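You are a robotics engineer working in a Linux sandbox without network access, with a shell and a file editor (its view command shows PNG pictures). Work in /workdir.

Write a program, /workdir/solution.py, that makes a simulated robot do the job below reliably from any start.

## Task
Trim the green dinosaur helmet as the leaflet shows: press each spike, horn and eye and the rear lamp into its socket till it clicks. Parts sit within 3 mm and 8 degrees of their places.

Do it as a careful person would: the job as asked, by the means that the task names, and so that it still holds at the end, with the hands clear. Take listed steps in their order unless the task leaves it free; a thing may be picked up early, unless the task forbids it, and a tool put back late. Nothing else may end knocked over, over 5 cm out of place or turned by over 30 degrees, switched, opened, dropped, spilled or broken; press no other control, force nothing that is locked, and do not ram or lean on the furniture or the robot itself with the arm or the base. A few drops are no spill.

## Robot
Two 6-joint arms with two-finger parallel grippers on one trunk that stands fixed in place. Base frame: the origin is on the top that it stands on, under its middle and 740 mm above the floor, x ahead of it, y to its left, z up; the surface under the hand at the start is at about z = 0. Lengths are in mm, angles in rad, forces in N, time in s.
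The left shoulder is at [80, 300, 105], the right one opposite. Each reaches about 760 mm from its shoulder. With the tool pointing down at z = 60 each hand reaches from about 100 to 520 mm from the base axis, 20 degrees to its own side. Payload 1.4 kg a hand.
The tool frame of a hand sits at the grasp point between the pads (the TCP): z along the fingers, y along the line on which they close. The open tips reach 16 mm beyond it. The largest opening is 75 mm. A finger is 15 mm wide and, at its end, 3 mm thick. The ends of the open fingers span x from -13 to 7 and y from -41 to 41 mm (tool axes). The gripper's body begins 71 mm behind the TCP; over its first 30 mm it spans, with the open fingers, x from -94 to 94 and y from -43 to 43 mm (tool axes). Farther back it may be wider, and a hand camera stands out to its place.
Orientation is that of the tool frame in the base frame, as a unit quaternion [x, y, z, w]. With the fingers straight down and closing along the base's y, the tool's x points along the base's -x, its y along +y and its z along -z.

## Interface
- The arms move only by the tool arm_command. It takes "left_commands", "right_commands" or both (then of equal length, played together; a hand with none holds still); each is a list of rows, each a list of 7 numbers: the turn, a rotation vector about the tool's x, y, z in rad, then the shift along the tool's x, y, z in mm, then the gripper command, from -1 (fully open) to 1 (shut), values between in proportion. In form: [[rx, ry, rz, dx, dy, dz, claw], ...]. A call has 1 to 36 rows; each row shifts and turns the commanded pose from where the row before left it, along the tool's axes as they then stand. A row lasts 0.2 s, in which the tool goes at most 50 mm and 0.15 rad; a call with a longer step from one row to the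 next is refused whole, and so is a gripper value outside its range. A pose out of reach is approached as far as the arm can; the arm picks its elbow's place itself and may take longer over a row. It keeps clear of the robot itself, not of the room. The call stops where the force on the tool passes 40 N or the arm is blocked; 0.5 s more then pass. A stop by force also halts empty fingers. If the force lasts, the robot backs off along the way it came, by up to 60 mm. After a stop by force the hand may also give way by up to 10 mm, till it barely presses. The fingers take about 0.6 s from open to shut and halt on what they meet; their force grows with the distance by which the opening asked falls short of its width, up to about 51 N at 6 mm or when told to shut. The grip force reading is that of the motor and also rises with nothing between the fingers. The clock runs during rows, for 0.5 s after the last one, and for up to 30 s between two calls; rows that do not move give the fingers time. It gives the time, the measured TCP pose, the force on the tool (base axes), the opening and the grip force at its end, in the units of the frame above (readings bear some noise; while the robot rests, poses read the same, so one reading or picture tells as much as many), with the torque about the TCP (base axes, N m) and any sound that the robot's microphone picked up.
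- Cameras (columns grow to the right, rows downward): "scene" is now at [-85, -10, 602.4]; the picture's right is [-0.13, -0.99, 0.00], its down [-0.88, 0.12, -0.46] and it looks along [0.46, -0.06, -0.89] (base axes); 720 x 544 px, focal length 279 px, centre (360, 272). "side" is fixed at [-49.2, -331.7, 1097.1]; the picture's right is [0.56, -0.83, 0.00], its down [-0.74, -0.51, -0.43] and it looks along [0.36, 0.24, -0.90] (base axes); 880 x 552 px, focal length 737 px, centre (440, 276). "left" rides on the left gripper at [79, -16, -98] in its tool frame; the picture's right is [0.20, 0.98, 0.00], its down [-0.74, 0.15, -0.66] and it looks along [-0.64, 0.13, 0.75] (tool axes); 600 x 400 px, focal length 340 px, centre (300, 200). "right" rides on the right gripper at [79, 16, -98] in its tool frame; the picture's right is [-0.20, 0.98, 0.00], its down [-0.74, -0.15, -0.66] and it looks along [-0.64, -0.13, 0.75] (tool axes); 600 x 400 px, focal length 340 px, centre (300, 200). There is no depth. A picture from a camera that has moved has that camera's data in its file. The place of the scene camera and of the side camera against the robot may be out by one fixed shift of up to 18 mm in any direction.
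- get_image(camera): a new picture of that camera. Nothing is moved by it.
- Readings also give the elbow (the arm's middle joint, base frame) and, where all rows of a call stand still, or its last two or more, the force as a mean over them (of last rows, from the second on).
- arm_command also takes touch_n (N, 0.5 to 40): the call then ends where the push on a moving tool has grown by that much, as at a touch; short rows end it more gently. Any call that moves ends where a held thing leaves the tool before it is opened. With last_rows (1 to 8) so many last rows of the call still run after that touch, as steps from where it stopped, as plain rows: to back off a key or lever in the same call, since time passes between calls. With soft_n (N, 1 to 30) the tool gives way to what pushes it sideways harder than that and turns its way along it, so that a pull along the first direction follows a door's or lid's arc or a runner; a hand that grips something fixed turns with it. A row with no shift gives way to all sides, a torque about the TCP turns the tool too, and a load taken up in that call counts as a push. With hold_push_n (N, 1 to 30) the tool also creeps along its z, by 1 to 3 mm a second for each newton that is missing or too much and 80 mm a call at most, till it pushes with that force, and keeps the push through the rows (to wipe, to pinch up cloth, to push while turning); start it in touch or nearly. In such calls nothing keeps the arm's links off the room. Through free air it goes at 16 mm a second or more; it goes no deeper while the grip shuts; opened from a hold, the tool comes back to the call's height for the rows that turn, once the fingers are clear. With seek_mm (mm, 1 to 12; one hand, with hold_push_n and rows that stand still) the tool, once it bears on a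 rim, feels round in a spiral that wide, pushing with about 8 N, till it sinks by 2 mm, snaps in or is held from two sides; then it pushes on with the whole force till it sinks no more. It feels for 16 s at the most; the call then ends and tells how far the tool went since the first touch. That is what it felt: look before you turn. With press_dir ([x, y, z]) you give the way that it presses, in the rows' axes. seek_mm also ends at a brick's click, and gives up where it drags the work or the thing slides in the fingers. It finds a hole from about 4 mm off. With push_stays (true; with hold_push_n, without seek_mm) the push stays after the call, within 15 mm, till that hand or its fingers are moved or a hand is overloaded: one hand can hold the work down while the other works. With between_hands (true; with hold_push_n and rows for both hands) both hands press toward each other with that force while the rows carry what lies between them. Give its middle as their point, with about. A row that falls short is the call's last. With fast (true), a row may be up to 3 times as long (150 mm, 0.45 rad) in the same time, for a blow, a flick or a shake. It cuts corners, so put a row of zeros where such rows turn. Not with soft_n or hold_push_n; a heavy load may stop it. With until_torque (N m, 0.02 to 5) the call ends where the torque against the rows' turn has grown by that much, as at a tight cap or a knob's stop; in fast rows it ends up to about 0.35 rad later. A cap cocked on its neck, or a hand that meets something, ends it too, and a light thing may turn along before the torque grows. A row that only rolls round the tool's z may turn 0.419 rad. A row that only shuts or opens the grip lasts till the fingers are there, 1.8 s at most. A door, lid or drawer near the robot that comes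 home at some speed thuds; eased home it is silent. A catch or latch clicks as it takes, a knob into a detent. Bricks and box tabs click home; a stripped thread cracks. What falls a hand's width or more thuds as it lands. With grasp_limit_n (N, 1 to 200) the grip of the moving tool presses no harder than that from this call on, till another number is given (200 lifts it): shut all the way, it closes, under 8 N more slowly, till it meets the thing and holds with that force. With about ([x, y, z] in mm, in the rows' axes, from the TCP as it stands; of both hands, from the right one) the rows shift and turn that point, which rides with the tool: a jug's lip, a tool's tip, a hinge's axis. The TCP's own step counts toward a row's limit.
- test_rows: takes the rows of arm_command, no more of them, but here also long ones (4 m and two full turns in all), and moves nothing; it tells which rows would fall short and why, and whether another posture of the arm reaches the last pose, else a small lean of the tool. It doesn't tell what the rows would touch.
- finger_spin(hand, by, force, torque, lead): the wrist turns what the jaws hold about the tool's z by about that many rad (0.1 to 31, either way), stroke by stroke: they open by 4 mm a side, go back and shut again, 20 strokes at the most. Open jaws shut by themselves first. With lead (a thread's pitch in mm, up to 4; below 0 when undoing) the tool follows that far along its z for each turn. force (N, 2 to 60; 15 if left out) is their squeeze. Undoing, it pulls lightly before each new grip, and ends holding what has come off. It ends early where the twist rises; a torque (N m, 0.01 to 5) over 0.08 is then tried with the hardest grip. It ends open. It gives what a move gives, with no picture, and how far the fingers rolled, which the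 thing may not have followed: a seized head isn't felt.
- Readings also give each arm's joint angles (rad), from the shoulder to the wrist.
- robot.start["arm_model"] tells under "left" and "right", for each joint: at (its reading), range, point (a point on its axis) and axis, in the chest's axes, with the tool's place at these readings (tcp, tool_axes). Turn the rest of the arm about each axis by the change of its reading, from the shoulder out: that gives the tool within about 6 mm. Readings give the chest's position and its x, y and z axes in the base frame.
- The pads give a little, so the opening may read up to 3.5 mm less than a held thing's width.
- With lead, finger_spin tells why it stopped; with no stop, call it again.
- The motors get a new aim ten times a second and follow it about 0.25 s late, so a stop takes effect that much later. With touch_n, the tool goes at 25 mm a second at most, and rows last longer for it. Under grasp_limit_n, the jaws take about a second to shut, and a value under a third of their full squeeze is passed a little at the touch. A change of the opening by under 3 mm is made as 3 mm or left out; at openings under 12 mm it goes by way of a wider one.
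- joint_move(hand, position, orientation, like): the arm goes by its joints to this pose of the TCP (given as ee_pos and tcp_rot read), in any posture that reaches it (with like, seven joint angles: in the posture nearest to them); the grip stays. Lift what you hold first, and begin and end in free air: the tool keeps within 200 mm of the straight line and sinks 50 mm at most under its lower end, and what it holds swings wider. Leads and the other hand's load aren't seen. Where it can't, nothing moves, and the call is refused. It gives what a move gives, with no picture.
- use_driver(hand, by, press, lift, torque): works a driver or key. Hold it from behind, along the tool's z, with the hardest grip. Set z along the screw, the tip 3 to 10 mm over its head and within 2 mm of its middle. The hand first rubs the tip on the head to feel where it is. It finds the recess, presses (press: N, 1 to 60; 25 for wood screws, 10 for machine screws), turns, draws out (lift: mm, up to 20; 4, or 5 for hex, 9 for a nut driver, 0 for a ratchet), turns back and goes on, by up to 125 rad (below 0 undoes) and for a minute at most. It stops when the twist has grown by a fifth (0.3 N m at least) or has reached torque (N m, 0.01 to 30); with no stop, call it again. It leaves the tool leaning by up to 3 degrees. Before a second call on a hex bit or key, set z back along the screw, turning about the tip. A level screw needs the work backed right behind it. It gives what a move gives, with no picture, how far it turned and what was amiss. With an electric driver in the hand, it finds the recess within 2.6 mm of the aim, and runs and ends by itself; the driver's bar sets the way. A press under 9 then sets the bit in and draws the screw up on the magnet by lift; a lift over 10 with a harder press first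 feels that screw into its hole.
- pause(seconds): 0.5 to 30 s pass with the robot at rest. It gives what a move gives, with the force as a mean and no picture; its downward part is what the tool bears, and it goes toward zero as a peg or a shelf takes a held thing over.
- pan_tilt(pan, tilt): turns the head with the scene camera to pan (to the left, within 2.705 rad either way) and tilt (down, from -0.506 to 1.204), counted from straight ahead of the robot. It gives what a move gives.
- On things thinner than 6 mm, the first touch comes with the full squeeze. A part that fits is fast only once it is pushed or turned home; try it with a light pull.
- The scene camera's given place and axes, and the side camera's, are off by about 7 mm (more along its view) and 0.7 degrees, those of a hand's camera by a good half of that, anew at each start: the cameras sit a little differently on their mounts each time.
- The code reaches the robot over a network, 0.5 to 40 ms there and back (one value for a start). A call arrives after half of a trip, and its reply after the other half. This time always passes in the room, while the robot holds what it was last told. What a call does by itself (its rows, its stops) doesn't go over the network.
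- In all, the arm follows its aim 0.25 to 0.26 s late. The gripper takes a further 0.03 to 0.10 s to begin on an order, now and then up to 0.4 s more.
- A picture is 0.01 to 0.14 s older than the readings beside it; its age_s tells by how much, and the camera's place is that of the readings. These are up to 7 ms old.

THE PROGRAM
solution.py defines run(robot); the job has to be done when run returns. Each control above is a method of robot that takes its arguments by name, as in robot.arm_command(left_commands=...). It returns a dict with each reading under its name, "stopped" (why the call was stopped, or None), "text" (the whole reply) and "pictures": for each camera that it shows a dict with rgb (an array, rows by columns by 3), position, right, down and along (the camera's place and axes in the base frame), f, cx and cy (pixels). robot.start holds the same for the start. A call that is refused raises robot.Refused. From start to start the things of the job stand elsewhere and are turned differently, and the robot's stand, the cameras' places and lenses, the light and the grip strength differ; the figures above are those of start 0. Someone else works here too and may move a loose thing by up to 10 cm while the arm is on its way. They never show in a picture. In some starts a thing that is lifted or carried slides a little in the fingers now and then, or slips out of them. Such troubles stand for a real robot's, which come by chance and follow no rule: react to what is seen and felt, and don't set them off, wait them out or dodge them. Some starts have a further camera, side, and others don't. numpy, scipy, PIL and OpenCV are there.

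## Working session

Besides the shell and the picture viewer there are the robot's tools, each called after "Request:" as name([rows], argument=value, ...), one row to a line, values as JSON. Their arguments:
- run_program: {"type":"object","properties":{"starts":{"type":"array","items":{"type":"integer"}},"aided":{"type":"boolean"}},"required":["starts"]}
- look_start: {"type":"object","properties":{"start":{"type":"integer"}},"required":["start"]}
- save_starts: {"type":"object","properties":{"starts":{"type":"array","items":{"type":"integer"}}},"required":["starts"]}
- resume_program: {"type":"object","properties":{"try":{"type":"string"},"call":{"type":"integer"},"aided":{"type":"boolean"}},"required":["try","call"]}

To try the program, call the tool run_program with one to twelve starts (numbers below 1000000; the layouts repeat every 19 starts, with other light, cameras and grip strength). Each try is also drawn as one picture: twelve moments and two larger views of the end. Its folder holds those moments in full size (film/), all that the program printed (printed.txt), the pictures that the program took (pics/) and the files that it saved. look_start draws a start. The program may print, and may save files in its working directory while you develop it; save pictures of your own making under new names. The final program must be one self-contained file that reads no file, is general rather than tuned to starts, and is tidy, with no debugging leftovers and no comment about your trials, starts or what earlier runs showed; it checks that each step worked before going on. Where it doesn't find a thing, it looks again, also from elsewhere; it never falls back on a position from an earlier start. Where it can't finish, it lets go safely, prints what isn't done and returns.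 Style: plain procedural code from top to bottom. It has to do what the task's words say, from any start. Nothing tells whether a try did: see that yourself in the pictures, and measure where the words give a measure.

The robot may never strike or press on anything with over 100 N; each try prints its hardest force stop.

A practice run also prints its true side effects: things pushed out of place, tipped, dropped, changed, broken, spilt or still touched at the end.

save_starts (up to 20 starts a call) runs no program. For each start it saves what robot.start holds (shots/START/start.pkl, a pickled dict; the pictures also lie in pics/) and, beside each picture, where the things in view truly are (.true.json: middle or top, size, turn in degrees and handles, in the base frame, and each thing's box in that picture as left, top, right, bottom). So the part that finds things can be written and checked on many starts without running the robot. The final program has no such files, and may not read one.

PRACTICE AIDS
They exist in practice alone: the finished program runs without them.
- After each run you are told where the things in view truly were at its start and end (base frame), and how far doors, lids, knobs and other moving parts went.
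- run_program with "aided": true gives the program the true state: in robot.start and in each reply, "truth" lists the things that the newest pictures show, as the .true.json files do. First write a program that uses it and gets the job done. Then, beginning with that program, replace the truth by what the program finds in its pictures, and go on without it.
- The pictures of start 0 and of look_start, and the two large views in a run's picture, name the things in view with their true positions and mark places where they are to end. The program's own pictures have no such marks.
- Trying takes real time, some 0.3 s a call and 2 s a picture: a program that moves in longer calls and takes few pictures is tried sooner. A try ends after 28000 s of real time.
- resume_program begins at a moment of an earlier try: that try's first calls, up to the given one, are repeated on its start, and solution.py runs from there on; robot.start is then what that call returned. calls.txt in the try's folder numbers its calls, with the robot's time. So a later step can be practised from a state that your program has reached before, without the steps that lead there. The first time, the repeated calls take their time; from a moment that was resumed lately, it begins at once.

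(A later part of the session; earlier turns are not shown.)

```bash
cd /workdir; cat src/s92_handle.py
```

```text
# ---------------------------------------------------------------- picking up
# arm.in_hand is the held part's pose in the tool's frame as last seen; arm.gripped is what it was as the fingers shut.

HELD_SPREAD = spread((0.015, 0.05, 0.015), (1.6, 0.3, 1.6))


def glide(cell, arm, goal, pace=6.0, free=True):
    """Move straight to a tool pose that is near."""
    T = tool_pose(arm)
    follow(cell, arm, reachable(arm, nudged(T, np.linspace(0, 1, 9)[1:, None] * step_between(T, goal))), pace, free)


def settle(cell, arm, goal):
    """Glide to a pose and make up for the joints that stuck; gives what is left to go."""
    for _ in range(4):
        glide(cell, arm, goal)
        miss = norm(step_between(tool_pose(arm), goal)[3:])
        if miss < 1.1:
            break
    return miss


def anchor(cell, arm, view, thing, least_score):
    """Fit a thing in a close view and shift the arm's foot so that the hand stands to it as it is seen to.

    Gives whether the thing was there, or None where the view can't tell.
    """
    before, found = view.C, fit(view, thing, cell.random, 700)
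    if found.count < 25:
        return None
    if found.score > least_score:
        adopt(view, thing, found)
        correction = view.C @ inv(before)
        arm.base, view.hand.T = correction @ arm.base, correction @ view.hand.T
    return bool(found.score > least_score)


def close_look(cell, arm, fixtures, doubt=1.0):
    """A view that is placed by those of the fixtures that it shows. The helmet may have turned between its posts."""
    view = look(cell, arm)
    view.cov, view.placed, view.shaded = view.cov + doubt ** 2 * spread(0.008, 2.0), False, True
    for thing in fixtures:
        known = body(thing.shape, thing.T, spread(0.001, 0.3), stands_for=thing)
        if thing is cell.helmet:
            known.trim = trim(cell)
            swing = lever(view.C[:3, 3] - thing.T[:3, 3])[:, 2] * 0.012
            view.cov = view.cov + np.outer(swing, swing)
        view.placed |= bool(anchor(cell, arm, view, known, 0.33 if len(fixtures) == 1 else 0.45))
    return view


def between_pads(arm, in_hand):
    """The nearest pose in the hand that the pads allow: they square a part up, but it may slide along them."""
    planned = inv(arm.held.kind.grips.T[arm.grip])
    return nudged(planned, step_between(planned, in_hand) * (0, 1, 0, 1, 0, 1))


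def holds_well(arm):
    return -4.5 < arm.opening - arm.held.kind.grips.width[arm.grip] < 2.0


def see_held(cell, arm, view):
    """Measure how the part sits in the hand; if it is not about where it was gripped, it has slid."""
    if not holds_well(arm):
        raise Setback(f'the {arm.held.kind.name} has slipped')
    part, turn = arm.held, block_diag(*[view.hand.T[:3, :3]] * 2)
    own, fits = Record(**{**vars(view), 'cov': spread(0.002, 0.4), 'shaded': True}), []
    in_view = hidden(view.C[:3, 3], apply(view.hand.T @ arm.in_hand, part.kind.probes), trim(cell)).mean() < 0.2
    for doubt in (1.0, 2.5, 5.0) if in_view else (1.0,):
        cov = spread((1, doubt, 1), (doubt, 1, doubt)) @ HELD_SPREAD
        part.T, part.cov = view.hand.T @ arm.gripped, turn @ cov @ turn.T
        fits.append(fit(own, part, cell.random, int(500 * doubt)))
        if fits[-1].score > 0.62 or fits[-1].count < 15:
            break
    best = int(np.argmax([found.score - 0.11 * k for k, found in enumerate(fits)]))
    arm.sees_held = fits[best].score > 0.42 + 0.07 * best
    if arm.sees_held:
        arm.in_hand = inv(view.hand.T) @ fits[best].T
        arm.gripped = between_pads(arm, arm.in_hand) if best else arm.gripped
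    part.T = view.hand.T @ arm.in_hand
    if fits[best].count > 100 and fits[best].score < 0.33:
        raise Setback(f'the {part.kind.name} is not held as planned')


def widest_opening(cell, arm, part, tool, width):
    """As much room for the part as its neighbours leave."""
    q, obstacles = joints_for(arm, tool), surroundings(cell, part)
    for gap, need in ((8.0, 2.0), (6.5, 2.0), (5.0, 2.0), (FINGER_GAP, -1.5)):
        if clearance(*arm_balls(arm, q, grip_balls(arm, width, gap)), obstacles, floor=-FAR) > need:
            return width + 2 * gap
    return width + 5.0


def confirm_place(cell, arm, part, least_score):
    if anchor(cell, arm, close_look(cell, arm, cell.trays), part, least_score) is False:
        raise Setback(f'the {part.kind.name} is not where it was')


def pick(cell, plan):
    arm, part, grips = plan.arm, plan.part, plan.part.kind.grips
    part.T, grip, width = plan.start, grips.T[plan.grip], grips.width[plan.grip]
    park(cell, other_arm(cell, arm))
    opening = widest_opening(cell, arm, part, part.T @ grip, width)
    above = way_out(arm, part.T @ grip, EZ, hand_balls(arm.side, opening), obstacles_for(cell, arm))
    height = np.clip(4.0 * (len(above) - 1), HOVER, 48.0)
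    travel(cell, arm, shifted(part.T @ grip, height * EZ), opening=opening, onward=height)
    part.cov, part.checked = spread((0.025, 0.025, 0.06), (2.5, 2.5, 0.7)), False
    confirm_place(cell, arm, part, 0.45)
    glide(cell, arm, shifted(part.T @ grip, 13.0 * EZ))
    confirm_place(cell, arm, part, 0.42)
    if settle(cell, arm, part.T @ grip) > 4.5:
        raise Setback(f'the fingers do not get down beside the {part.kind.name}')
    in_hand = inv(tool_pose(arm)) @ part.T
    arm.held, arm.grip, arm.failures = part, plan.grip, 0
    arm.gripped = arm.in_hand = between_pads(arm, in_hand)
    set_opening(cell, arm, 0.0)
    if not holds_well(arm):
        set_opening(cell, arm, opening)
        arm.held = None
        raise Setback(f'the {part.kind.name} was not gripped squarely')
    glide(cell, arm, shifted(tool_pose(arm), HOVER * EZ), 8.0)
    see_held(cell, arm, look(cell, arm))


def rate_shoves(cell, arm, part, tries, length):
    """Tool poses with the fingertips behind the part, level ways, worths and gaps for tries of (way, roll, lean)."""
    points, ways, leans = apply(part.T, part.kind.probes), rot(EZ, tries[:, 0])[:, 0], tries[:, 2:] @ (EX, EY)
    spot, R = points.mean(0) * (1, 1, 0), rot(leans) @ rot(EZ, tries[:, 1]) @ DOWN
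    reach, height = (points - spot) @ ways.T, points[:, 2].min() + max(0.5 * np.ptp(points[:, 2]), 6.0)
    tools = pose(R, spot + height * EZ + ways * (reach.min(0) - 13)[:, None] - R @ (-1, 0, 15))
    shifts = [HOVER * EZ + 0 * ways] + [share * (length + 10) * ways for share in (0, 0.3, 0.65, 1)]
    q, balls = np.array([inverse(arm, shifted(tools, shift)) for shift in shifts]), hand_balls(arm.side, 3.0)
    room = room_at(cell, part, np.r_[[spot], spot + length * ways])
    usable = (joint_margin(arm, q).min(0) > 0.05) & (room[1:] > min(room[0] - 3, 30))
    for share in (0.2, 0.6, 1.0):
        usable &= clearance(points + 2 * EZ + share * length * ways[:, None], 0.0, cell.fixtures) > -2
    obstacles = guarded(cell, surroundings(cell, part), 5.0) + [arm_body(other_arm(cell, arm), PARK, 0.0)]
    gaps, costs = np.full(len(tries), -FAR), np.full(len(tries), np.inf)
    if usable.any():
        gaps[usable] = np.minimum(arm_clearance(arm, q[:, usable], balls, obstacles, 8.0, -4.0).min(0),
                                  arm_clearance(arm, q[:2, usable], balls, [part], 8.0, -4.0).min(0))
        costs[usable] = 6 * posture_cost(arm, q[1, usable])
    remote = np.min([norm((spot + length * ways - each.base[:3, 3])[:, :2]) for each in cell.arms], 0)
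    costs += 0.7 * np.ptp(reach, axis=0) + 0.4 * abs(remote - np.clip(remote, 180, 470)) + 8 * norm(leans)
    return tools, ways, room[1:] + 3 * gaps - costs, gaps


def plan_shove(cell, part, length):
    """An arm, its tool pose in the part's frame and the way toward more room; the best tries are varied further."""
    options = []
    for arm in cell.arms:
        tries = cell.random.normal(0, (9, 9, 0.42, 0.42), (4000, 4))
        for _ in range(3):
            tools, ways, worths, gaps = rate_shoves(cell, arm, part, tries, length)
            options += [(worths[k], arm, inv(part.T) @ tools[k], ways[k]) for k in np.flatnonzero(gaps > 0)]
            tries = cell.random.normal(tries[np.argsort(-worths)[:100]].repeat(12, 0), 0.12)
    if not options:
        raise Setback(f'no way to grip or to push the {part.kind.name}')
    return max(options, key=lambda option: option[0])[1:]


def shove(cell, part, length=45.0):
    """Push a part that can't be gripped as it lies toward more room; one that stands on edge falls flat."""
    arm, behind, way = plan_shove(cell, part, length)
    park(cell, other_arm(cell, arm))
    travel(cell, arm, shifted(part.T @ behind, HOVER * EZ), opening=3.0, onward=HOVER)
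    part.cov, part.checked = spread((0.025, 0.025, 0.06), (2.5, 2.5, 0.7)), False
    confirm_place(cell, arm, part, 0.35)
    settle(cell, arm, part.T @ behind)
    end, part.T = shifted(part.T @ behind, (length + 10) * way), shifted(part.T, length * way)
    glide(cell, arm, end, 5.0, free=False)
    ease(cell, arm)
    glide(cell, arm, shifted(tool_pose(arm), HOVER * EZ - 6.0 * way))


# ---------------------------------------------------------------- putting in

def peg_end(arm, goal):
    """Where the end of the held part's peg is, in the frame of its goal."""
    return apply(inv(goal) @ tool_pose(arm) @ arm.in_hand, -PEG * EZ)


def tool_for(arm, goal, place):
    """Tool pose that brings the end of the peg to that place in the frame of its goal.

    Where the arm would be stretched, the part leans by a few degrees.
    """
    leans = (np.linspace(0, 0.06, 5)[:, None, None] * AROUND).reshape(-1, 3)
    tools = goal @ pose(rot(leans), place) @ pose(p=PEG * EZ) @ inv(arm.in_hand)
    elbows = np.nan_to_num(inverse(arm, tools)[:, 2])
    return tools[np.argmax(np.minimum(elbows, STRETCHED) - norm(leans))]


def watch_pose(cell, arm, goal):
    """Tool pose from which the other hand sees the held part over its hole, across the line of sight of its own."""
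    watcher, tool, target = other_arm(cell, arm), tool_for(arm, goal, 3.0 * EZ), goal[:3, 3]
    sight = unit(target - (tool @ camera_mount(arm.side, arm.errors))[:3, 3])
    directions = unit(cell.random.normal(0, 1, (500, 3)) + 0.7 * goal[:3, 2])
    distances = cell.random.uniform(200, 370, 500)
    eyes = target + distances[:, None] * directions
    blockers = surroundings(cell, arm.held) + list(arm_in_sight(arm, reachable(arm, tool)))
    costs = distances / 250 + 3 * (directions @ sight) ** 2 + 2 * np.maximum(0.4 - directions @ goal[:3, 2], 0)
    for points in (arm.held.kind.probes, grid((-3, 3), (-2, 2), (-PEG, -5))):
        costs += 2 * hidden_share(eyes, apply(tool @ arm.in_hand, points), blockers)
    seated = arm_body(arm, reachable(arm, tool_for(arm, goal, -PEG * EZ)), 35.0)
    return best_eye(watcher, target, eyes, costs, obstacles_for(cell, watcher) + [seated], 22.0)


def call_watcher(cell, arm, goal):
    """Bring the other hand's camera near; gives whether that could be done."""
    for _ in range(3):
        watch, cost = watch_pose(cell, arm, goal)
        if cost > 7.0:
            break
        try:
            travel(cell, other_arm(cell, arm), watch, opening=75.0)
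            return True
        except Setback as setback:
            print('Looking for another view:', setback)
    return False


def see_peg(cell, arm, holder, watched, doubt=1.0):
    """Measure the held part against its holder; gives whether the other hand's camera could confirm it."""
    view, part = close_look(cell, arm, [holder], doubt), arm.held
    see_held(cell, arm, view)
    second = close_look(cell, other_arm(cell, arm), [holder]) if watched else view
    if not (view.placed or second.placed):
        raise Setback('the hole is not to be seen')
    if second is view or not second.placed:
        return False
    first, depth = part.T, np.r_[0, 0, 0, 4.0 * unit(part.T[:3, 3] - view.C[:3, 3])]
    part.cov = spread(0.025, 0.9 if view.placed and arm.sees_held else 2.5) + np.outer(depth, depth)
    found = fit(second, part, cell.random, 700)
    if found.count < 20 or found.score < 0.5:
        return False
    adopt(second, part, found, camera=False)
    arm.base = shifted(arm.base, part.T[:3, 3] - first[:3, 3])
    arm.in_hand, arm.sees_held = inv(tool_pose(arm)) @ part.T, True
    return True


def see_landing(cell, arm, holder, goal, watched):
    """Where the peg has got to. An arm that presses on something bends, so its readings don't tell."""
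    base = arm.base
    see_peg(cell, arm, holder, watched, doubt=1.8)
    landing, arm.base = peg_end(arm, goal), base
    return landing


def press(cell, arm, up, depth, force):
    """Aim that much deeper against up, and press with that much more force, unless the part has clicked."""
    take_up(cell, arm)
    q = true_joints(arm)
    deeper = np.linalg.solve(jacobian(arm, q), np.r_[0, 0, 0, -depth * up])
    harder = push_angles(arm, q, (tool_pose(arm) @ arm.in_hand)[:3, 3], -force * up)
    try:
        if not cell.clicked:
            send(cell, arm, arm.aim + np.linspace(0, 1, 4)[1:, None] * (deeper + harder))
    except Setback as setback:
        print('While pressing:', setback)


def ease(cell, arm):
    """Stop pressing."""
    if arm.aim is not None:
        send(cell, arm, np.linspace(arm.aim, arm.q + arm.droop, 4)[1:])


def enter(cell, arm, holder, goal, watched):
    """Lower the peg into its hole.

    Pictures leave the peg's place unsure, above all along a single line of sight. The errors are samples of that
    doubt; each landing on the rim tells how high the rim is and where the hole is not.
    """
    see_peg(cell, arm, holder, watched)
    glide(cell, arm, tool_for(arm, goal, 7.0 * EZ))
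    sight = unit((inv(goal) @ tool_pose(arm) @ camera_mount(arm.side, arm.errors))[:3, 3])
    depth_doubt = 0.7 if see_peg(cell, arm, holder, watched) else 2.2
    errors = cell.random.normal(0, 0.8, (2000, 3)) + depth_doubt * cell.random.standard_t(2.5, (2000, 1)) * sight
    errors = errors[norm(errors) < 16]
    spots = -errors * (1, 1, 0)
    hits = np.exp(-0.5 * (norm(spots[:, None, :2] + errors[:, :2]) / 1.2) ** 2)
    chances, drift = np.ones(len(errors)), np.zeros(3)
    for _ in range(10):
        aim, rim = spots[np.argmax(hits @ chances)], -np.average(errors[:, 2], weights=chances)
        settle(cell, arm, tool_for(arm, goal, aim - drift + (rim + 4.0) * EZ))
        glide(cell, arm, tool_for(arm, goal, aim - drift + (rim - 3.5) * EZ), 5.0, free=False)
        for force, inside in ((3.0, 1.7), (5.0, 4.5)):
            press(cell, arm, goal[:3, 2], 4.0, force)
            landing = see_landing(cell, arm, holder, goal, watched)
            if landing[2] > rim - inside and not cell.clicked:
                break
        else:
            return
        truly = landing + errors
        chances *= (np.exp(-0.5 * (truly[:, 2] / 0.8) ** 2) + 0.02) * (1 - 0.85 * np.exp(-norm(truly[:, :2]) ** 2 / 2))
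        drift += 0.4 * np.clip(landing - aim, -3, 3) * (1, 1, 0)
        ease(cell, arm)
        glide(cell, arm, tool_for(arm, goal, aim - drift + (landing[2] + 7.0) * EZ))
        see_peg(cell, arm, holder, watched)
    raise Setback('the peg did not find its hole')


def open_fingers(cell, arm):
    """Stop pressing and, if the hand is shut, open it as far as there is room."""
    if arm.claw == 1.0:
        ease(cell, arm)
        width = max(arm.opening + 1, arm.held.kind.grips.width[arm.grip])
        set_opening(cell, arm, widest_opening(cell, arm, arm.held, tool_pose(arm), width))


def press_home(cell, arm, goal, watched):
    """Press harder and harder until the part has clicked and stays so with the fingers open.

    Fingertips that bear on the shell keep it from that, so between the tries it is gripped anew, higher up.
    """
    up, rising = goal[:3, 2], (6.0, 4.0, 4.0, 4.0, 4.0) if give(arm, true_joints(arm), goal) < 135 else (17.0,)
    for forces in (rising if tip_level(inv(arm.in_hand)) > -1.0 else (), (8.0, *rising), (8.0, 18.0), (8.0, 22.0)):
        for force in forces:
            press(cell, arm, up, 0.3, force)
        ease(cell, arm)
        if not cell.clicked and see_landing(cell, arm, cell.helmet, goal, watched)[2] > -5.0:
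            break
        place, lack = tool_pose(arm) @ arm.in_hand, TIP_LEVEL - tip_level(inv(arm.in_hand))
        open_fingers(cell, arm)
        if cell.clicked:
            return
        glide(cell, arm, shifted(place @ inv(arm.in_hand), np.clip(lack, 0.5, 7.0) * up))
        arm.gripped = arm.in_hand = between_pads(arm, inv(tool_pose(arm)) @ place)
        set_opening(cell, arm, 0.0)
        if not holds_well(arm):
            raise Setback(f'the {arm.held.kind.name} has left its socket')
    raise Setback(f'the {arm.held.kind.name} did not click')


def draw_out(cell, arm, up):
    """Take a part back by small steps: it may yet catch, and the helmet would be lifted by it."""
    ease(cell, arm)
    start = tool_pose(arm)
    for height in (2.0, 5.0, 9.0, 14.0):
        if cell.clicked:
            return
        arm.claw = 1.0
        glide(cell, arm, shifted(start, height * up), free=False)
        if cell.clicked:
            glide(cell, arm, start, free=False)


def seat(cell, arm, station, goal):
    """Bring the held part home: down onto a tray, or into a socket until it clicks."""
    cell.clicked = False
    see_held(cell, arm, close_look(cell, arm, [station.holder]))
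    watched = call_watcher(cell, arm, goal)
    try:
        enter(cell, arm, station.holder, goal, watched)
        if station.socket is not None:
            press_home(cell, arm, goal, watched)
    except Setback:
        draw_out(cell, arm, station.up)
        if not cell.clicked:
            raise
    arm.held.socket = station.socket


def let_go(cell, arm):
    """Open the hand and draw it off the part."""
    open_fingers(cell, arm)
    part, tool = arm.held, tool_pose(arm)
    part.T = tool @ arm.in_hand if part.socket is None else seat_of(cell, part.socket)
    part.cov, part.checked, arm.held = RESTING_SPREAD, False, None
    part.given_up.append((arm.name, arm.grip))
    glide(cell, arm, shifted(tool, HOVER * arm.way_up))


def deliver(cell, plan):
    arm, part, goal, station = plan.arm, plan.part, plan.goal, plan.station
    arm.failures += 1
    park(cell, other_arm(cell, arm))
    travel(cell, arm, shifted(goal, HOVER * station.up) @ inv(arm.in_hand), station.up, onward=HOVER)
    if station.holder is None:
        see_held(cell, arm, close_look(cell, arm, cell.trays + [cell.helmet]))
        glide(cell, arm, shifted(goal, 5.0 * EZ) @ inv(arm.in_hand))
        glide(cell, arm, shifted(goal, -3.0 * EZ) @ inv(arm.in_hand), 3.0, free=False)
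        let_go(cell, arm)
    else:
        seat(cell, arm, station, goal)
        let_go(cell, arm)
        part.T, part.checked = goal, True
    park(cell, other_arm(cell, arm))


def set_down(cell, arm):
    """Put what the hand holds on an open spot, however it is held; the hand leans, so that a blade falls flat."""
    part, balls = arm.held, tool_balls(arm)
    turns = grid(np.arange(12) * np.pi / 6, (0.0,) if part.kind.round else (-0.7, 0.7))
    R = rot(EZ, turns[:, 0]) @ rot(EX, turns[:, 1]) @ DOWN
    heights = 1.0 - (R[:, 2] @ balls[:, :3].T - balls[:, 3]).min(1)
    tools = pose(R, open_spots(cell, part)[:, None] + heights[:, None] * EZ).reshape(-1, 4, 4)
    park(cell, other_arm(cell, arm))
    q = np.array([inverse(arm, shifted(tools, -back * tools[:, :3, 2])) for back in (0, HOVER)])
    keep = np.flatnonzero(joint_margin(arm, q).min(0) > 0.08)
    if not len(keep):
        raise Setback(f'no spot to put the {part.kind.name} down')
    room = arm_clearance(arm, q[:, keep], balls, obstacles_for(cell, arm), 25.0, -FAR).min(0)
    goal = tools[keep[np.argmax(room - 6 * posture_cost(arm, q[0, keep]))]]
    travel(cell, arm, shifted(goal, -HOVER * goal[:3, 2]), -goal[:3, 2], onward=HOVER)
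    glide(cell, arm, goal, 4.0, free=False)
    let_go(cell, arm)
    lose(part)
```

```bash
cd /workdir; cat src/s3_room.py src/s5_plan.py; grep -n "TABLE_SPOTS" src/*.py
```

```text
# ---------------------------------------------------------------- clearance
# The arm is a set of balls (x, y, z, radius) whose radii include a safety margin.

# A finger's sections from the tip back: depth, back edge, inner face and outer face.
FINGER = np.array([(16.7, -6.9, 0.1, 2.85), (3.2, -19.0, 0.1, 5.33), (-10.7, -31.4, 0.9, 7.7),
                   (-45.0, -60.5, 3.0, 22.0), (-56.0, -84.0, 3.0, 25.0), (-66.0, -94.0, 3.0, 25.0)])
FINGER_FRONT = 4.1
GRIPPER_BALLS = np.r_[np.c_[grid((-82, -57, -32, -7), (-30, 0, 30), (-83,)), np.full(12, 18)],
                      [(-44, 0, z, 37) for z in (-115, -145, -175)],
                      [(x, 0, z, r) for x, z, r in ((5, -130, 16), (30, -122, 17), (55, -114, 20), (84, -105, 22))]]
HAND_CORNERS = np.r_[grid((0,), (-38, 38), (8,)), grid((-40,), (-48, 48), (-30,)), grid((-88, 0), (-55, 55), (-62,)),
                     [(84, 0, -108)]]
FAR = 40.0


def finger_section(z):
    """Back edge and thickness of a finger at that depth."""
    depth, back, _, thickness = FINGER[::-1].T
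    return np.interp(z, depth, back), np.interp(z, depth, thickness)


def finger_balls():
    balls = []
    for z in (15, 10, 4, -3, -12, -24, -38, -56):
        back, thickness = finger_section(z)
        radius = thickness / 2
        balls += [(x, radius, z, radius + 0.8 + (15 - z) * 0.05)
                  for x in np.linspace(FINGER_FRONT + 1 - radius, back + radius, 3 if z > 5 else 4)]
    return np.array(balls)


FINGER_BALLS = finger_balls()


def hand_shape(opening):
    """The fingers and the palm as the hand's own camera sees them."""
    sections = [grid((back, FINGER_FRONT), (opening / 2 + inner, opening / 2 + outer), (z,))
                for z, back, inner, outer in FINGER]
    pieces = [solid(np.vstack(sections[first:last]) * (1, side, 1), paint)
              for first, last, paint in ((0, 3, 'black'), (2, 4, 'black'), (3, 6, None)) for side in (1, -1)]
    return pieces + [solid(box((-94, -70, -90), (9, 70, -60)))]


def hand_balls(side, opening):
    finger = FINGER_BALLS + (0, opening / 2, 0, 0)
    gripper = GRIPPER_BALLS.copy()
    gripper[:, 1] -= side * 0.2 * np.maximum(gripper[:, 0], 0)
    return np.r_[finger, finger * (1, -1, 1, 1), gripper]


def arm_balls(arm, q, balls):
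    """Middles and radii of the balls of an arm, from the tool's to those of the upper arm."""
    T, links = forward(arm, q)
    blend = [(0, 0, 0, 1), (0, 0, 0.5, 0.5)] + [(0, t, 1 - t, 0) for t in np.linspace(0, 1, 6)]
    blend += [(t, 1 - t, 0, 0) for t in (0.2, 0.42)]
    radii = [46, 46, 46, 42, 42, 46, 52, 56, 50, 46]
    return np.concatenate([apply(T, balls[:, :3]), blend @ links], -2), np.r_[balls[:, 3], radii]


def clearance(middles, radii, obstacles, far=FAR, floor=0.0):
    """Least gap between each set of balls and the table or the obstacles, up to far."""
    centres = middles.reshape(-1, 3).astype(np.float32)
    radius = np.broadcast_to(radii, middles.shape[:-1]).ravel().astype(np.float32)
    gaps = np.minimum(centres[:, 2] - radius - floor, far)
    x, y, z, reach = *np.ascontiguousarray(centres.T), radius + far
    for thing in obstacles:
        for piece in solids(thing.shape):
            placed = apply(thing.T, piece.points)
            low, high = placed.min(0) - thing.pad, placed.max(0) + thing.pad
            near = np.flatnonzero(z - reach < high[2])
            for axis, values in enumerate((x, y)):
                near = near[abs(values[near] - (low + high)[axis] / 2) < (high - low)[axis] / 2 + reach[near]]
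            if len(near):
                normals = (piece.normals @ thing.T[:3, :3].T).astype(np.float32)
                levels = (piece.reach + thing.pad + normals @ thing.T[:3, 3]).astype(np.float32)
                gaps[near] = np.minimum(gaps[near], (normals @ centres[near].T - levels[:, None]).max(0) - radius[near])
    return gaps.reshape(middles.shape[:-1]).min(-1)


def from_refused(arm, q):
    """How far these joint angles are from each posture that the robot would not take."""
    return norm((q[..., None, :] - arm.refused) * JOINT_LEVERS)


def own_gap(arm, q):
    """Gap between a hand and its own upper arm, or between the arm and a refused posture."""
    T, links = forward(arm, q)
    points, upper = apply(T, HAND_CORNERS) - links[..., :1, :], links[..., 1:2, :] - links[..., :1, :]
    along = np.clip((points * upper).sum(-1, keepdims=True) / UPPER_ARM ** 2, 0, 1)
    return np.minimum(norm(points - along * upper).min(-1) - 66, from_refused(arm, q).min(-1, initial=np.inf) - 20)


def arm_clearance(arm, q, balls, obstacles, far=FAR, floor=0.0):
    """As clearance, for an arm at these true joint angles."""
    return np.minimum(clearance(*arm_balls(arm, q, balls), obstacles, far, floor), own_gap(arm, q))


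def gaps_apart(arm, q, balls, groups, far):
    """The gaps to the table, to the arm itself and to each group of obstacles, side by side."""
    middles, radii = arm_balls(arm, q, balls)
    return np.stack([clearance(middles, radii, [], np.inf), np.minimum(own_gap(arm, q), far)]
                    + [clearance(middles, radii, group, far, -np.inf) for group in groups], -1)


def grouped(arm, q, balls, obstacles, near):
    """Each obstacle that is near the arm in one of these postures by itself, and all the others together."""
    gaps = gaps_apart(arm, q, balls, [[thing] for thing in obstacles], near).min(0)[2:]
    return ([[thing] for thing, gap in zip(obstacles, gaps) if gap < near]
            + [[thing for thing, gap in zip(obstacles, gaps) if gap >= near]])


def arm_body(arm, q, margin):
    """An arm as an obstacle."""
    middles, radii = arm_balls(arm, q, hand_balls(arm.side, 75.0))
    middles, radii = np.r_[middles, [arm.base[:3, 3]]], np.r_[radii, 50.0] + margin
    skin = middles[:, None] + radii[:, None, None] * AROUND
    groups = [skin[:-18], skin[-18:-15], skin[-15:-11], skin[-11:-8], skin[-9:-3], skin[-4:]]
    return body([solid(group.reshape(-1, 3)) for group in groups], np.eye(4))


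def surroundings(cell, without=None):
    things = cell.fixtures + cell.parts + [body(OVER_PLATES, np.eye(4))]
    return [thing for thing in things if thing is not without and thing.T is not None]


def trim(cell):
    return [part for part in cell.parts if part.socket is not None]


def guarded(cell, obstacles, pad):
    """The obstacles with a pad round the leaflet, the helmet and its trim: they are light and give at a touch."""
    light = [cell.helmet, cell.leaflet] + trim(cell)
    return [body(thing.shape, thing.T, pad=pad) if any(thing is each for each in light) else thing
            for thing in obstacles]


def other_arm(cell, arm):
    return cell.arms[arm is cell.arms[0]]


# ---------------------------------------------------------------- grips and regrips
# A grip is a tool pose in the part's frame. A station is a place where a part rests: a socket, a hole of a tray
# or a spot on the table. A part that can't go straight to its socket is gripped anew at stations on the way.

JOINT_STIFFNESS = np.array([80.0, 80.0, 80.0, 10.0, 10.0, 10.0]) * 1000
FINGER_GAP, TIP_LEVEL, BRUSH, HOVER, PUSH = 3.5, 2.5, 5.0, 24.0, 22.0
PITCHES = np.radians(np.r_[np.arange(-60, 86, 5), 87.5, np.arange(90, 300, 10)])


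def pad_cost(faces, local):
    """How poorly a pad covers a face whose points lie like that in the tool's frame."""
    x, _, z = local.T
    inside = (z > 0) & (z < 16) & (x < FINGER_FRONT) & (x > np.maximum(finger_section(z)[0], -13))
    share = inside.sum() / min(len(x), 44)
    if share < (0.45 if faces.grade == FIRM else 0.33):
        return np.inf
    return 2.5 * max(1 - share, 0) + abs(faces.face[inside, 0].mean()) / 5 + 2.0 * (faces.grade == ROUGH)


def tip_level(tools):
    """How high over a part's foot the fingers end, for tool poses in its frame."""
    return (apply(tools, FINGER_BALLS[:, :3])[..., 2] - FINGER_BALLS[:, 3]).min(-1)


def grips_of(kind):
    """Grips all round each closing axis; a positive pitch swings the camera toward the peg."""
    grips, asides = [], np.arange(-10, 9, 1.5)
    for faces, pitch, depth in itertools.product(kind.pinches, PITCHES, np.arange(2, 24, 2.5)):
        R, points = rot(EY, -pitch) @ DOWN, np.insert(faces.face, 1, 0, axis=1)
        shifts = grid(asides, (0,), (depth,))
        tools = faces.T @ pose(R, points.mean(0) - shifts @ R.T)
        costs = np.array([pad_cost(faces, (points - points.mean(0)) @ R + shift) for shift in shifts])
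        costs += abs(asides + 2) / 50
        for k in {costs.argmin(), np.argmin(costs + 9 * (tip_level(tools) < 0.4) * (faces.grade != ROUGH))}:
            if costs[k] < np.inf:
                grips.append((tools[k], faces.width, costs[k], pitch, faces.grade))
    return Record(**dict(zip(('T', 'width', 'cost', 'pitch', 'grade'), map(np.array, zip(*grips)))))


def resting(kind, R, place):
    """Pose of a part that rests in that attitude on a level surface, its middle over the place."""
    middle = R @ (0, 0, (kind.height - PEG) / 2)
    return pose(R, place - np.array([middle[0], middle[1], (corners(kind.shape) @ R[2]).min()]))


def push_angles(arm, q, point, force):
    """How far the joints have to be asked beyond q to press at that point with that force."""
    moment = np.cross(point - forward(arm, q)[0][..., :3, 3], force)
    wrench = np.concatenate([moment, np.broadcast_to(force, moment.shape)], -1)
    return (wrench[..., None, :] @ jacobian(arm, q))[..., 0, :] / JOINT_STIFFNESS


def give(arm, q, home):
    """How far the motors' aim leads the tool in pressing a part home; past 130 mm or so the robot stops as blocked."""
    pressed = q + push_angles(arm, q, home[:3, 3], -PUSH * home[:3, 2])
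    return norm((forward(arm, pressed)[0] - forward(arm, q)[0])[..., :3, 3])


def grip_balls(arm, width, gap=FINGER_GAP):
    """The hand with its fingers both open and shut on that width."""
    return np.r_[hand_balls(arm.side, width + 2 * gap), hand_balls(arm.side, width)[:2 * len(FINGER_BALLS)]]


def new_station(kind, T, holder=None, up=EZ, toll=0.0, socket=None):
    turns = 24 if kind.round else 2
    return Record(poses=T @ pose(rot(EZ, np.arange(turns) * 2 * np.pi / turns)), holder=holder, up=up, toll=toll,
                  socket=socket)


def blind_cost(arm, tools, pitch):
    """At a high pitch the hand's camera sees a hole edge-on; the other hand must then be free and near to watch."""
    shoulder = mounted(-arm.side).base[:3, 3]
    crowded, remote = norm(apply(tools, -WRIST_TO_TCP) - shoulder) < 290, norm(tools[:, :3, 3] - shoulder) > 720
    return 4.0 * (crowded | remote) * np.clip((pitch - 0.3) / 0.5, 0, 1)


def crowding_cost(arm, tools, obstacles):
    """Fitted parts right in front of the hand's camera hide the socket, and are touched when the wrist gives."""
    lens = apply(tools @ camera_mount(arm.side, arm.errors), [8.0 * EZ])
    fitted = [thing for thing in obstacles if getattr(thing, 'socket', None) is not None]
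    return 4.0 * (1 - clearance(lens, 12.0, fitted, 20.0, -FAR) / 20)


def posture_cost(arm, q):
    """Against a leaning wrist, a stretched or folded elbow, and postures near the robot's body or refused ones."""
    robot = body(ROBOT_STAND + OVER_PLATES, np.eye(4))
    stand = clearance(*arm_balls(arm, q, hand_balls(arm.side, 40.0)), [robot], 25.0, -np.inf)
    return (0.3 * (q[:, 4] - np.pi / 2) ** 2 + 5 * np.maximum(abs(q[:, 2] - 1.72) - 0.55, 0) ** 2
            + 2.5 * np.maximum(1 - np.minimum(stand, own_gap(arm, q)) / 25, 0) ** 2
            + 3 * np.exp(-(from_refused(arm, q) / 80) ** 2).sum(1))


def station_costs(arm, grips, chosen, stations, obstacles, brush=0.0):
    """Cost of each chosen grip at each station and in each of its equivalent poses; infinite where it can't be.

    At a price, the hand may come that much nearer to the obstacles than its margins allow, and brush them.
    """
    poses, up = np.array([s.poses for s in stations]), np.array([s.up for s in stations])
    costs = np.full((len(stations), len(grips.T), poses.shape[1]), np.inf, np.float32)
    lowest = grips.T[chosen] @ np.array([(84, 0, -105, 1), (-82, 0, -60, 1), (1.5, 0, 15, 1), (0, 0, -1, 0)]).T
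    index = np.argwhere((np.einsum('spi,gik->sgpk', poses[..., 2, :], lowest) > (21, 15, 1, -0.2)).all(-1))
    index[:, 1] = np.flatnonzero(chosen)[index[:, 1]]
    tools = poses[index[:, 0], index[:, 2]] @ grips.T[index[:, 1]]
    q = np.stack([inverse(arm, tools), inverse(arm, shifted(tools, HOVER * up[index[:, 0]]))], 1)
    leeway = grips.leeway[index[:, 1]]
    margin = joint_margin(arm, q).min(1) + leeway / 100
    for width in np.unique(grips.width):
        keep = np.flatnonzero((margin > 0.03) & (grips.width[index[:, 1]] == width))
        balls = grip_balls(arm, width)
        keep = keep[height_of(arm, q[keep, 0], balls) + leeway[keep] > 0]
        gap = np.full(len(keep), 6.0)
        for level in (0, 1):
            gap = np.minimum(gap, arm_clearance(arm, q[keep, level], balls, obstacles, 6.0, -2.0 - brush))
            free = gap + leeway[keep] + brush > 0
            keep, gap = keep[free], gap[free]
        slack, joints = margin[keep], q[keep, 0]
        cost = 0.8 * (1 - gap / 6) ** 2 + 3 * np.maximum(-gap - leeway[keep], 0) + posture_cost(arm, joints)
        if stations[0].socket is not None and len(keep):
            pressed = joints + push_angles(arm, joints, poses[0, 0, :3, 3], -PUSH * up[0])
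            slack = np.minimum(slack, joint_margin(arm, pressed) + 0.03)
            cost += np.maximum(give(arm, joints, poses[0, 0]) / 30 - 4, 0) ** 2
            cost += crowding_cost(arm, tools[keep], obstacles)
        cost += 1.5 * np.maximum(1 - slack / 0.2, 0) ** 2 + 6 * np.maximum(STRETCHED + 0.2 - q[keep, 1, 2], 0)
        if stations[0].holder is not None:
            cost += blind_cost(arm, tools[keep], grips.pitch[index[keep, 1]])
        costs[tuple(index[keep].T)] = np.where(slack > 0.02, cost, np.inf)
    return costs


def hole_stations(cell, part):
    """The free large holes of the trays, with the part turned in several ways."""
    others = [other.T[:3, 3] for other in cell.parts if other is not part and other.T is not None] + [(0, 0, 0)]
    yaws = [0.0] if part.kind.round else np.arange(12) * np.pi / 12
    return [new_station(part.kind, tray.T @ pose(rot(EZ, yaw), hole), tray, toll=2.0)
            for tray in cell.trays for hole in tray.holes for yaw in yaws
            if norm(others - apply(tray.T, hole)).min() > 35]


def room_at(cell, part, spots):
    """How far these spots on the table are from all but that part."""
    obstacles = surroundings(cell, part)
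    return np.min([clearance(spots[:, None] + z * EZ, 0.0, obstacles, far=90, floor=-90) for z in (8, 150)], 0)


def open_spots(cell, part):
    """Some spots on the table, all round the helmet, that have room for a part."""
    spots = grid(np.arange(140, 520, 20), np.arange(-640, 420, 20), (0,))
    favourites = np.array([(190, 0), (190, -140), (200, 130), (330, 300), (500, 100), (230, -560), (480, -100)])
    room = room_at(cell, part, spots)
    chosen = np.unique(np.argmax(room - 0.25 * norm(spots[:, :2] - favourites[:, None]), 1))
    return spots[chosen[room[chosen] > min(50, room[chosen].max() - 1)]]


def table_stations(cell, part):
    """The open spots, with the part lying in several directions."""
    kind = part.kind
    return [new_station(kind, resting(kind, rot(EZ, yaw) @ R, spot), toll=4.0 if kind.round else 2.5)
            for spot in open_spots(cell, part) for R in kind.lying for yaw in np.arange(12) * np.pi / 6]


def grips_for(cell, part, obstacles):
    """A part's grips and, for each arm, what they cost to take now; after setbacks the choice is varied."""
    if part.kind.grips is None:
        part.kind.grips = grips_of(part.kind)
    grips = Record(**{name: values.copy() for name, values in vars(part.kind.grips).items()})
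    grips.cost += cell.random.uniform(0, 0.5 * min(cell.setbacks, 4), len(grips.T))
    grips.leeway, grips.failed = np.zeros(len(grips.T)), np.zeros((2, len(grips.T)))
    start = new_station(part.kind, part.T)
    first = np.full((2, len(grips.T), len(start.poses)), np.inf)
    for a, arm in enumerate(cell.arms):
        for grip in [grip for name, grip in part.given_up if name == arm.name]:
            grips.failed[a] += 1.5 * (grips.width == grips.width[grip]) * (abs(grips.pitch - grips.pitch[grip]) < 0.15)
        if arm.held is part:
            grips.T[arm.grip], grips.leeway[arm.grip], first[a, arm.grip] = inv(arm.in_hand), 2.0, 0.0
            grips.failed[a, arm.grip] += 2.0 * arm.failures ** 2
        elif other_arm(cell, arm).held is not part:
            around = guarded(cell, obstacles, 7.0) + [arm_body(other_arm(cell, arm), PARK, 0.0)]
            first[a] = station_costs(arm, grips, grips.cost < np.inf, [start], around, BRUSH)[0]
    return grips, start, first


def plan_transfer(cell, part, socket):
    """The first leg of the cheapest way to bring a part into the socket.

    Gives None where the part can't be gripped, and a leg without a station where no grip leads on.
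    """
    obstacles, home = surroundings(cell, part), seat_of(cell, socket)
    grips, start, first = grips_for(cell, part, obstacles)
    if first.min() == np.inf:
        return None
    last = new_station(part.kind, home, cell.helmet, home[:3, 2], socket=socket)
    tiers = [(lambda: [last], grips.grade == FIRM, 3.0),
             (lambda: hole_stations(cell, part), (abs(grips.pitch) < 1.1) & (grips.grade != ROUGH), 7.0),
             (lambda: table_stations(cell, part), (first.min((0, 2)) < np.inf) | (grips.grade != ROUGH), np.inf)]
    stations, costs = [], np.zeros((2, 0) + first.shape[1:], np.float32)
    for more, chosen, good_enough in tiers:
        new = more()
        if not new:
            continue
        stations += new
        around = obstacles if new[0].socket else guarded(cell, obstacles, 6.0)
        costs = np.concatenate([costs, [station_costs(arm, grips, chosen, new, around) for arm in cell.arms]], 1)
        best, tolls = costs.min(-1), np.array([s.toll for s in stations])
        best[:, 0] += 0.6 * (grips.pitch - 0.45) ** 2 + 0.4 * np.maximum(TIP_LEVEL - tip_level(grips.T), 0)
        best[:, 0] += grips.cost + grips.failed
        remaining = np.r_[0, np.full(len(stations) - 1, np.inf)]
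        for _ in range(3):
            onward = (best + remaining[:, None]).min(1) + grips.cost
            remaining[1:] = (tolls + (best + onward[:, None]).min((0, 2)))[1:]
        total = best + remaining[:, None] + (first.min(-1) + grips.cost)[:, None]
        if total.min() < good_enough:
            a, s, g = np.unravel_index(total.argmin(), total.shape)
            return Record(part=part, arm=cell.arms[a], grip=g, cost=total.min(), station=stations[s],
                          start=start.poses[first[a, g].argmin()], goal=stations[s].poses[costs[a, s, g].argmin()])
    a, g, turn = np.unravel_index(np.argmin(first + grips.cost[:, None]), first.shape)
    return Record(part=part, arm=cell.arms[a], grip=g, cost=30.0, station=None, start=start.poses[turn])


def seat_of(cell, socket):
    return cell.helmet.T @ socket.T
src/s90_fixtures.py:37:TABLE_SPOTS = grid(np.arange(-20, 720, 15), np.arange(-780, 500, 15), (0,))
src/s90_fixtures.py:48:    spots = TABLE_SPOTS[[all(norm(spot - thing.T[:3, 3]) > 200 for thing in taken) for spot in TABLE_SPOTS]]
src/s91_parts.py:107:            if (place > TABLE_SPOTS[0] - 40)[:2].all() and (place < TABLE_SPOTS[-1] + 40)[:2].all():
src/s91_parts.py:173:    spots = TABLE_SPOTS[::3] + 24 * EZ
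```

```bash
cd /workdir; ls runs | tail -30; cat runs/034_start207/printed.txt | head -60; sed -n '975,1005p' runs/034_start207/calls.txt | cut -c1-400
```

```text
030_start54
030_start65
030_start79
030_start87
031_start106
031_start48
031_start50
031_start51
031_start56
031_start57
031_start58
031_start63
031_start67
031_start82
031_start84
031_start98
032_start58
033_start56
034_start200
034_start201
034_start202
034_start203
034_start204
034_start205
034_start206
034_start207
034_start208
034_start209
034_start210
034_start211
Trying again: the right arm was stopped: stopped in row 7 (right hand): the held thing left the tool; the commanded pose is now the measured one
Trying again: the horn has left its socket
Trying again: the left arm would fall short
Trying again: the left arm would fall short
Trying again: the left arm would fall short
Trying again: the left arm fell short
Trying again: the left arm fell short
Trying again: the left arm fell short
Trying again: the left arm fell short
Trying again: the left arm fell short
Trying again: the left arm fell short
Trying again: the left arm fell short
Trying again: the left arm fell short
Trying again: the left arm fell short
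Trying again: the left arm fell short
Trying again: the left arm fell short
Trying again: the left arm fell short
Trying again: the left arm fell short
Trying again: the left arm fell short
Trying again: the left arm fell short
Trying again: the left arm fell short
Trying again: the left arm fell short
Trying again: the left arm fell short
Trying again: the left arm fell short
Trying again: the left arm fell short
Trying again: the left arm fell short
While drawing back: the left arm fell short
While drawing back: the left arm fell short
While drawing back: the left arm fell short
Not fitted: horn, eye, eye, lamp
975 1479.5 s test_rows
976 1493.0 s test_rows
977 1493.1 s test_rows
978 1495.8 s arm_command
979 1496.0 s test_rows
980 1499.8 s arm_command
981 1499.9 s get_image
982 1514.6 s test_rows
983 1518.1 s arm_command
984 1518.3 s test_rows
985 1536.8 s arm_command
986 1536.9 s test_rows
987 1541.1 s arm_command
988 1541.1 s get_image
989 1542.8 s arm_command
990 1544.0 s arm_command
991 1545.1 s arm_command
992 1546.3 s arm_command
993 1547.2 s joint_move
994 1548.8 s arm_command
995 1549.6 s joint_move
996 1550.3 s arm_command
997 1551.2 s joint_move
998 1552.0 s arm_command
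999 1552.9 s joint_move
1000 1553.6 s arm_command
1001 1554.4 s joint_move
1002 1555.2 s arm_command
1003 1556.1 s joint_move
1004 1556.8 s arm_command
1005 1557.7 s joint_move
```

```bash
cd /workdir; ls runs/034_start207/ ; ls runs/034_start207/pics | tail -8; cat runs/034_start207/pics/*988*.json; echo; cat dev/probe9.py; cat dev/build.sh; grep -n "OVER_PLATES\|ROBOT_STAND" -A2 src/s2_shapes.py; grep -n "def raise_arms" -A16 src/*.py; grep -n "def look(" -A22 src/s6_views.py
```

```text
calls.txt
film
film.png
pics
printed.txt
solution.py
977_left.json
977_left.png
978_right.json
978_right.png
993_left.json
993_left.png
999_left.json
999_left.png



def run(robot):
    np.set_printoptions(precision=1, suppress=True, linewidth=200)
    cell = Record(robot=robot, arms=[new_arm(name, robot.start) for name in SIDES], clicked=False)
    arm = cell.arms[1]
    take_up(cell, arm)
    print('sure', arm.aim_is_sure)
    follow(cell, arm, joint_line(arm.q, PARK), 30.0)
    chain = mounted(-1.0)
    shown = 0
    for (x, y) in [(56, -385), (56, -400), (56, -420), (56, -440), (56, -370), (90, -385), (110, -385), (130, -385), (110, -340), (130, -300), (150, -300), (56, -215), (56,-190)]:
        line = []
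        for lean in (10, 25, 40, 55):
            for roll in (0, 90):
                out = unit(np.array([x - 60.0, y + 300.0, 0.0]))
                z = -EZ * np.cos(np.radians(lean)) - out * np.sin(np.radians(lean))
                R = frame((0, 0, 0), z, -out)[:3, :3] @ rot(EZ, np.radians(roll))
                zs = np.array([120, 100, 80, 70, 60, 50, 40, 30, 20, 10, 3.0])
                tips = np.array([x, y, 0.0]) + zs[:, None] * EZ
                q = inverse(chain, pose(R, tips - 15 * z))
                ok = (np.minimum(q - JOINT_LOW, JOINT_HIGH - q).min(1) > 0.02)
                if not ok.any():
                    line.append('  --'); continue
                q, zs = q[ok], zs[ok]
                pre = np.linspace(arm.aim, q[0], 12)
                rows = rows_through(arm, np.r_[pre, q[1:]])
                rows[:, 6] = 0.3
                try:
                    text = robot.test_rows(right_commands=rows.tolist())['text']
                except robot.Refused as e:
                    line.append(' ref'); continue
                m = re.search(r'short: row (\d+)', text)
                if m and shown < 4:
                    shown += 1; print(text)
                if m:
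                    k = int(m[1]) - 11
                    line.append(' pre' if k < 0 else f'S{zs[k]:3.0f}')
                else:
                    line.append(f' {zs[-1]:3.0f}')
        print(x, y, ' '.join(line))
#!/bin/bash
# usage: build.sh [extra files]
cd /workdir; cat src/s[0-9]*.py "$@" > solution.py; python -m py_compile solution.py && wc -l solution.py
187:ROBOT_STAND = [solid(turned((48, 0), (48, 90))), solid(np.r_[turned((30, 0)), turned((30, 560)) - (90, 0, 0)]),
188-               solid(turned((80, 520), (80, 680)) - (90, 0, 0))]
189:ROBOT_STAND += [solid(turned((48, 0), (56, 135)) + (60, 300 * side, 0)) for side in (1, -1)]
190-# The plates under the arms are flat and hide nothing, but the robot keeps its hands out of the space over them.
191:OVER_PLATES = [solid(box((-42, -104, 0), (42, 104, 56)) + (60, 300 * side, 0)) for side in (1, -1)]
src/s90_fixtures.py:117:def raise_arms(cell):
src/s90_fixtures.py-118-    """Lift both hands straight up and draw them back, out of the way and out of the head's sight."""
src/s90_fixtures.py-119-    for arm in cell.arms:
src/s90_fixtures.py-120-        rise = joints_for(arm, shifted(tool_pose(arm), np.arange(10, 120, 10)[:, None] * EZ))
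src/s90_fixtures.py-121-        rise = np.r_[[true_joints(arm)], rise[~np.isnan(rise).any(1)]]
src/s90_fixtures.py-122-        follow(cell, arm, np.r_[rise, joint_line(rise[-1], PARK)], 35.0)
src/s90_fixtures.py-123-
src/s90_fixtures.py-124-
src/s90_fixtures.py-125-# ---------------------------------------------------------------- looking with a hand
src/s90_fixtures.py-126-
src/s90_fixtures.py-127-def take_shot(cell, arm):
src/s90_fixtures.py-128-    other = other_arm(cell, arm)
src/s90_fixtures.py-129-    return Record(arm=arm, q=arm.q, opening=arm.opening, other=arm_in_sight(other, true_joints(other)),
src/s90_fixtures.py-130-                  picture=cell.robot.get_image(camera=arm.name)['pictures'][arm.name])
src/s90_fixtures.py-131-
src/s90_fixtures.py-132-
src/s90_fixtures.py-133-def view_of(cell, shot):cat: 'runs/034_start207/pics/*988*.json': No such file or directory
```

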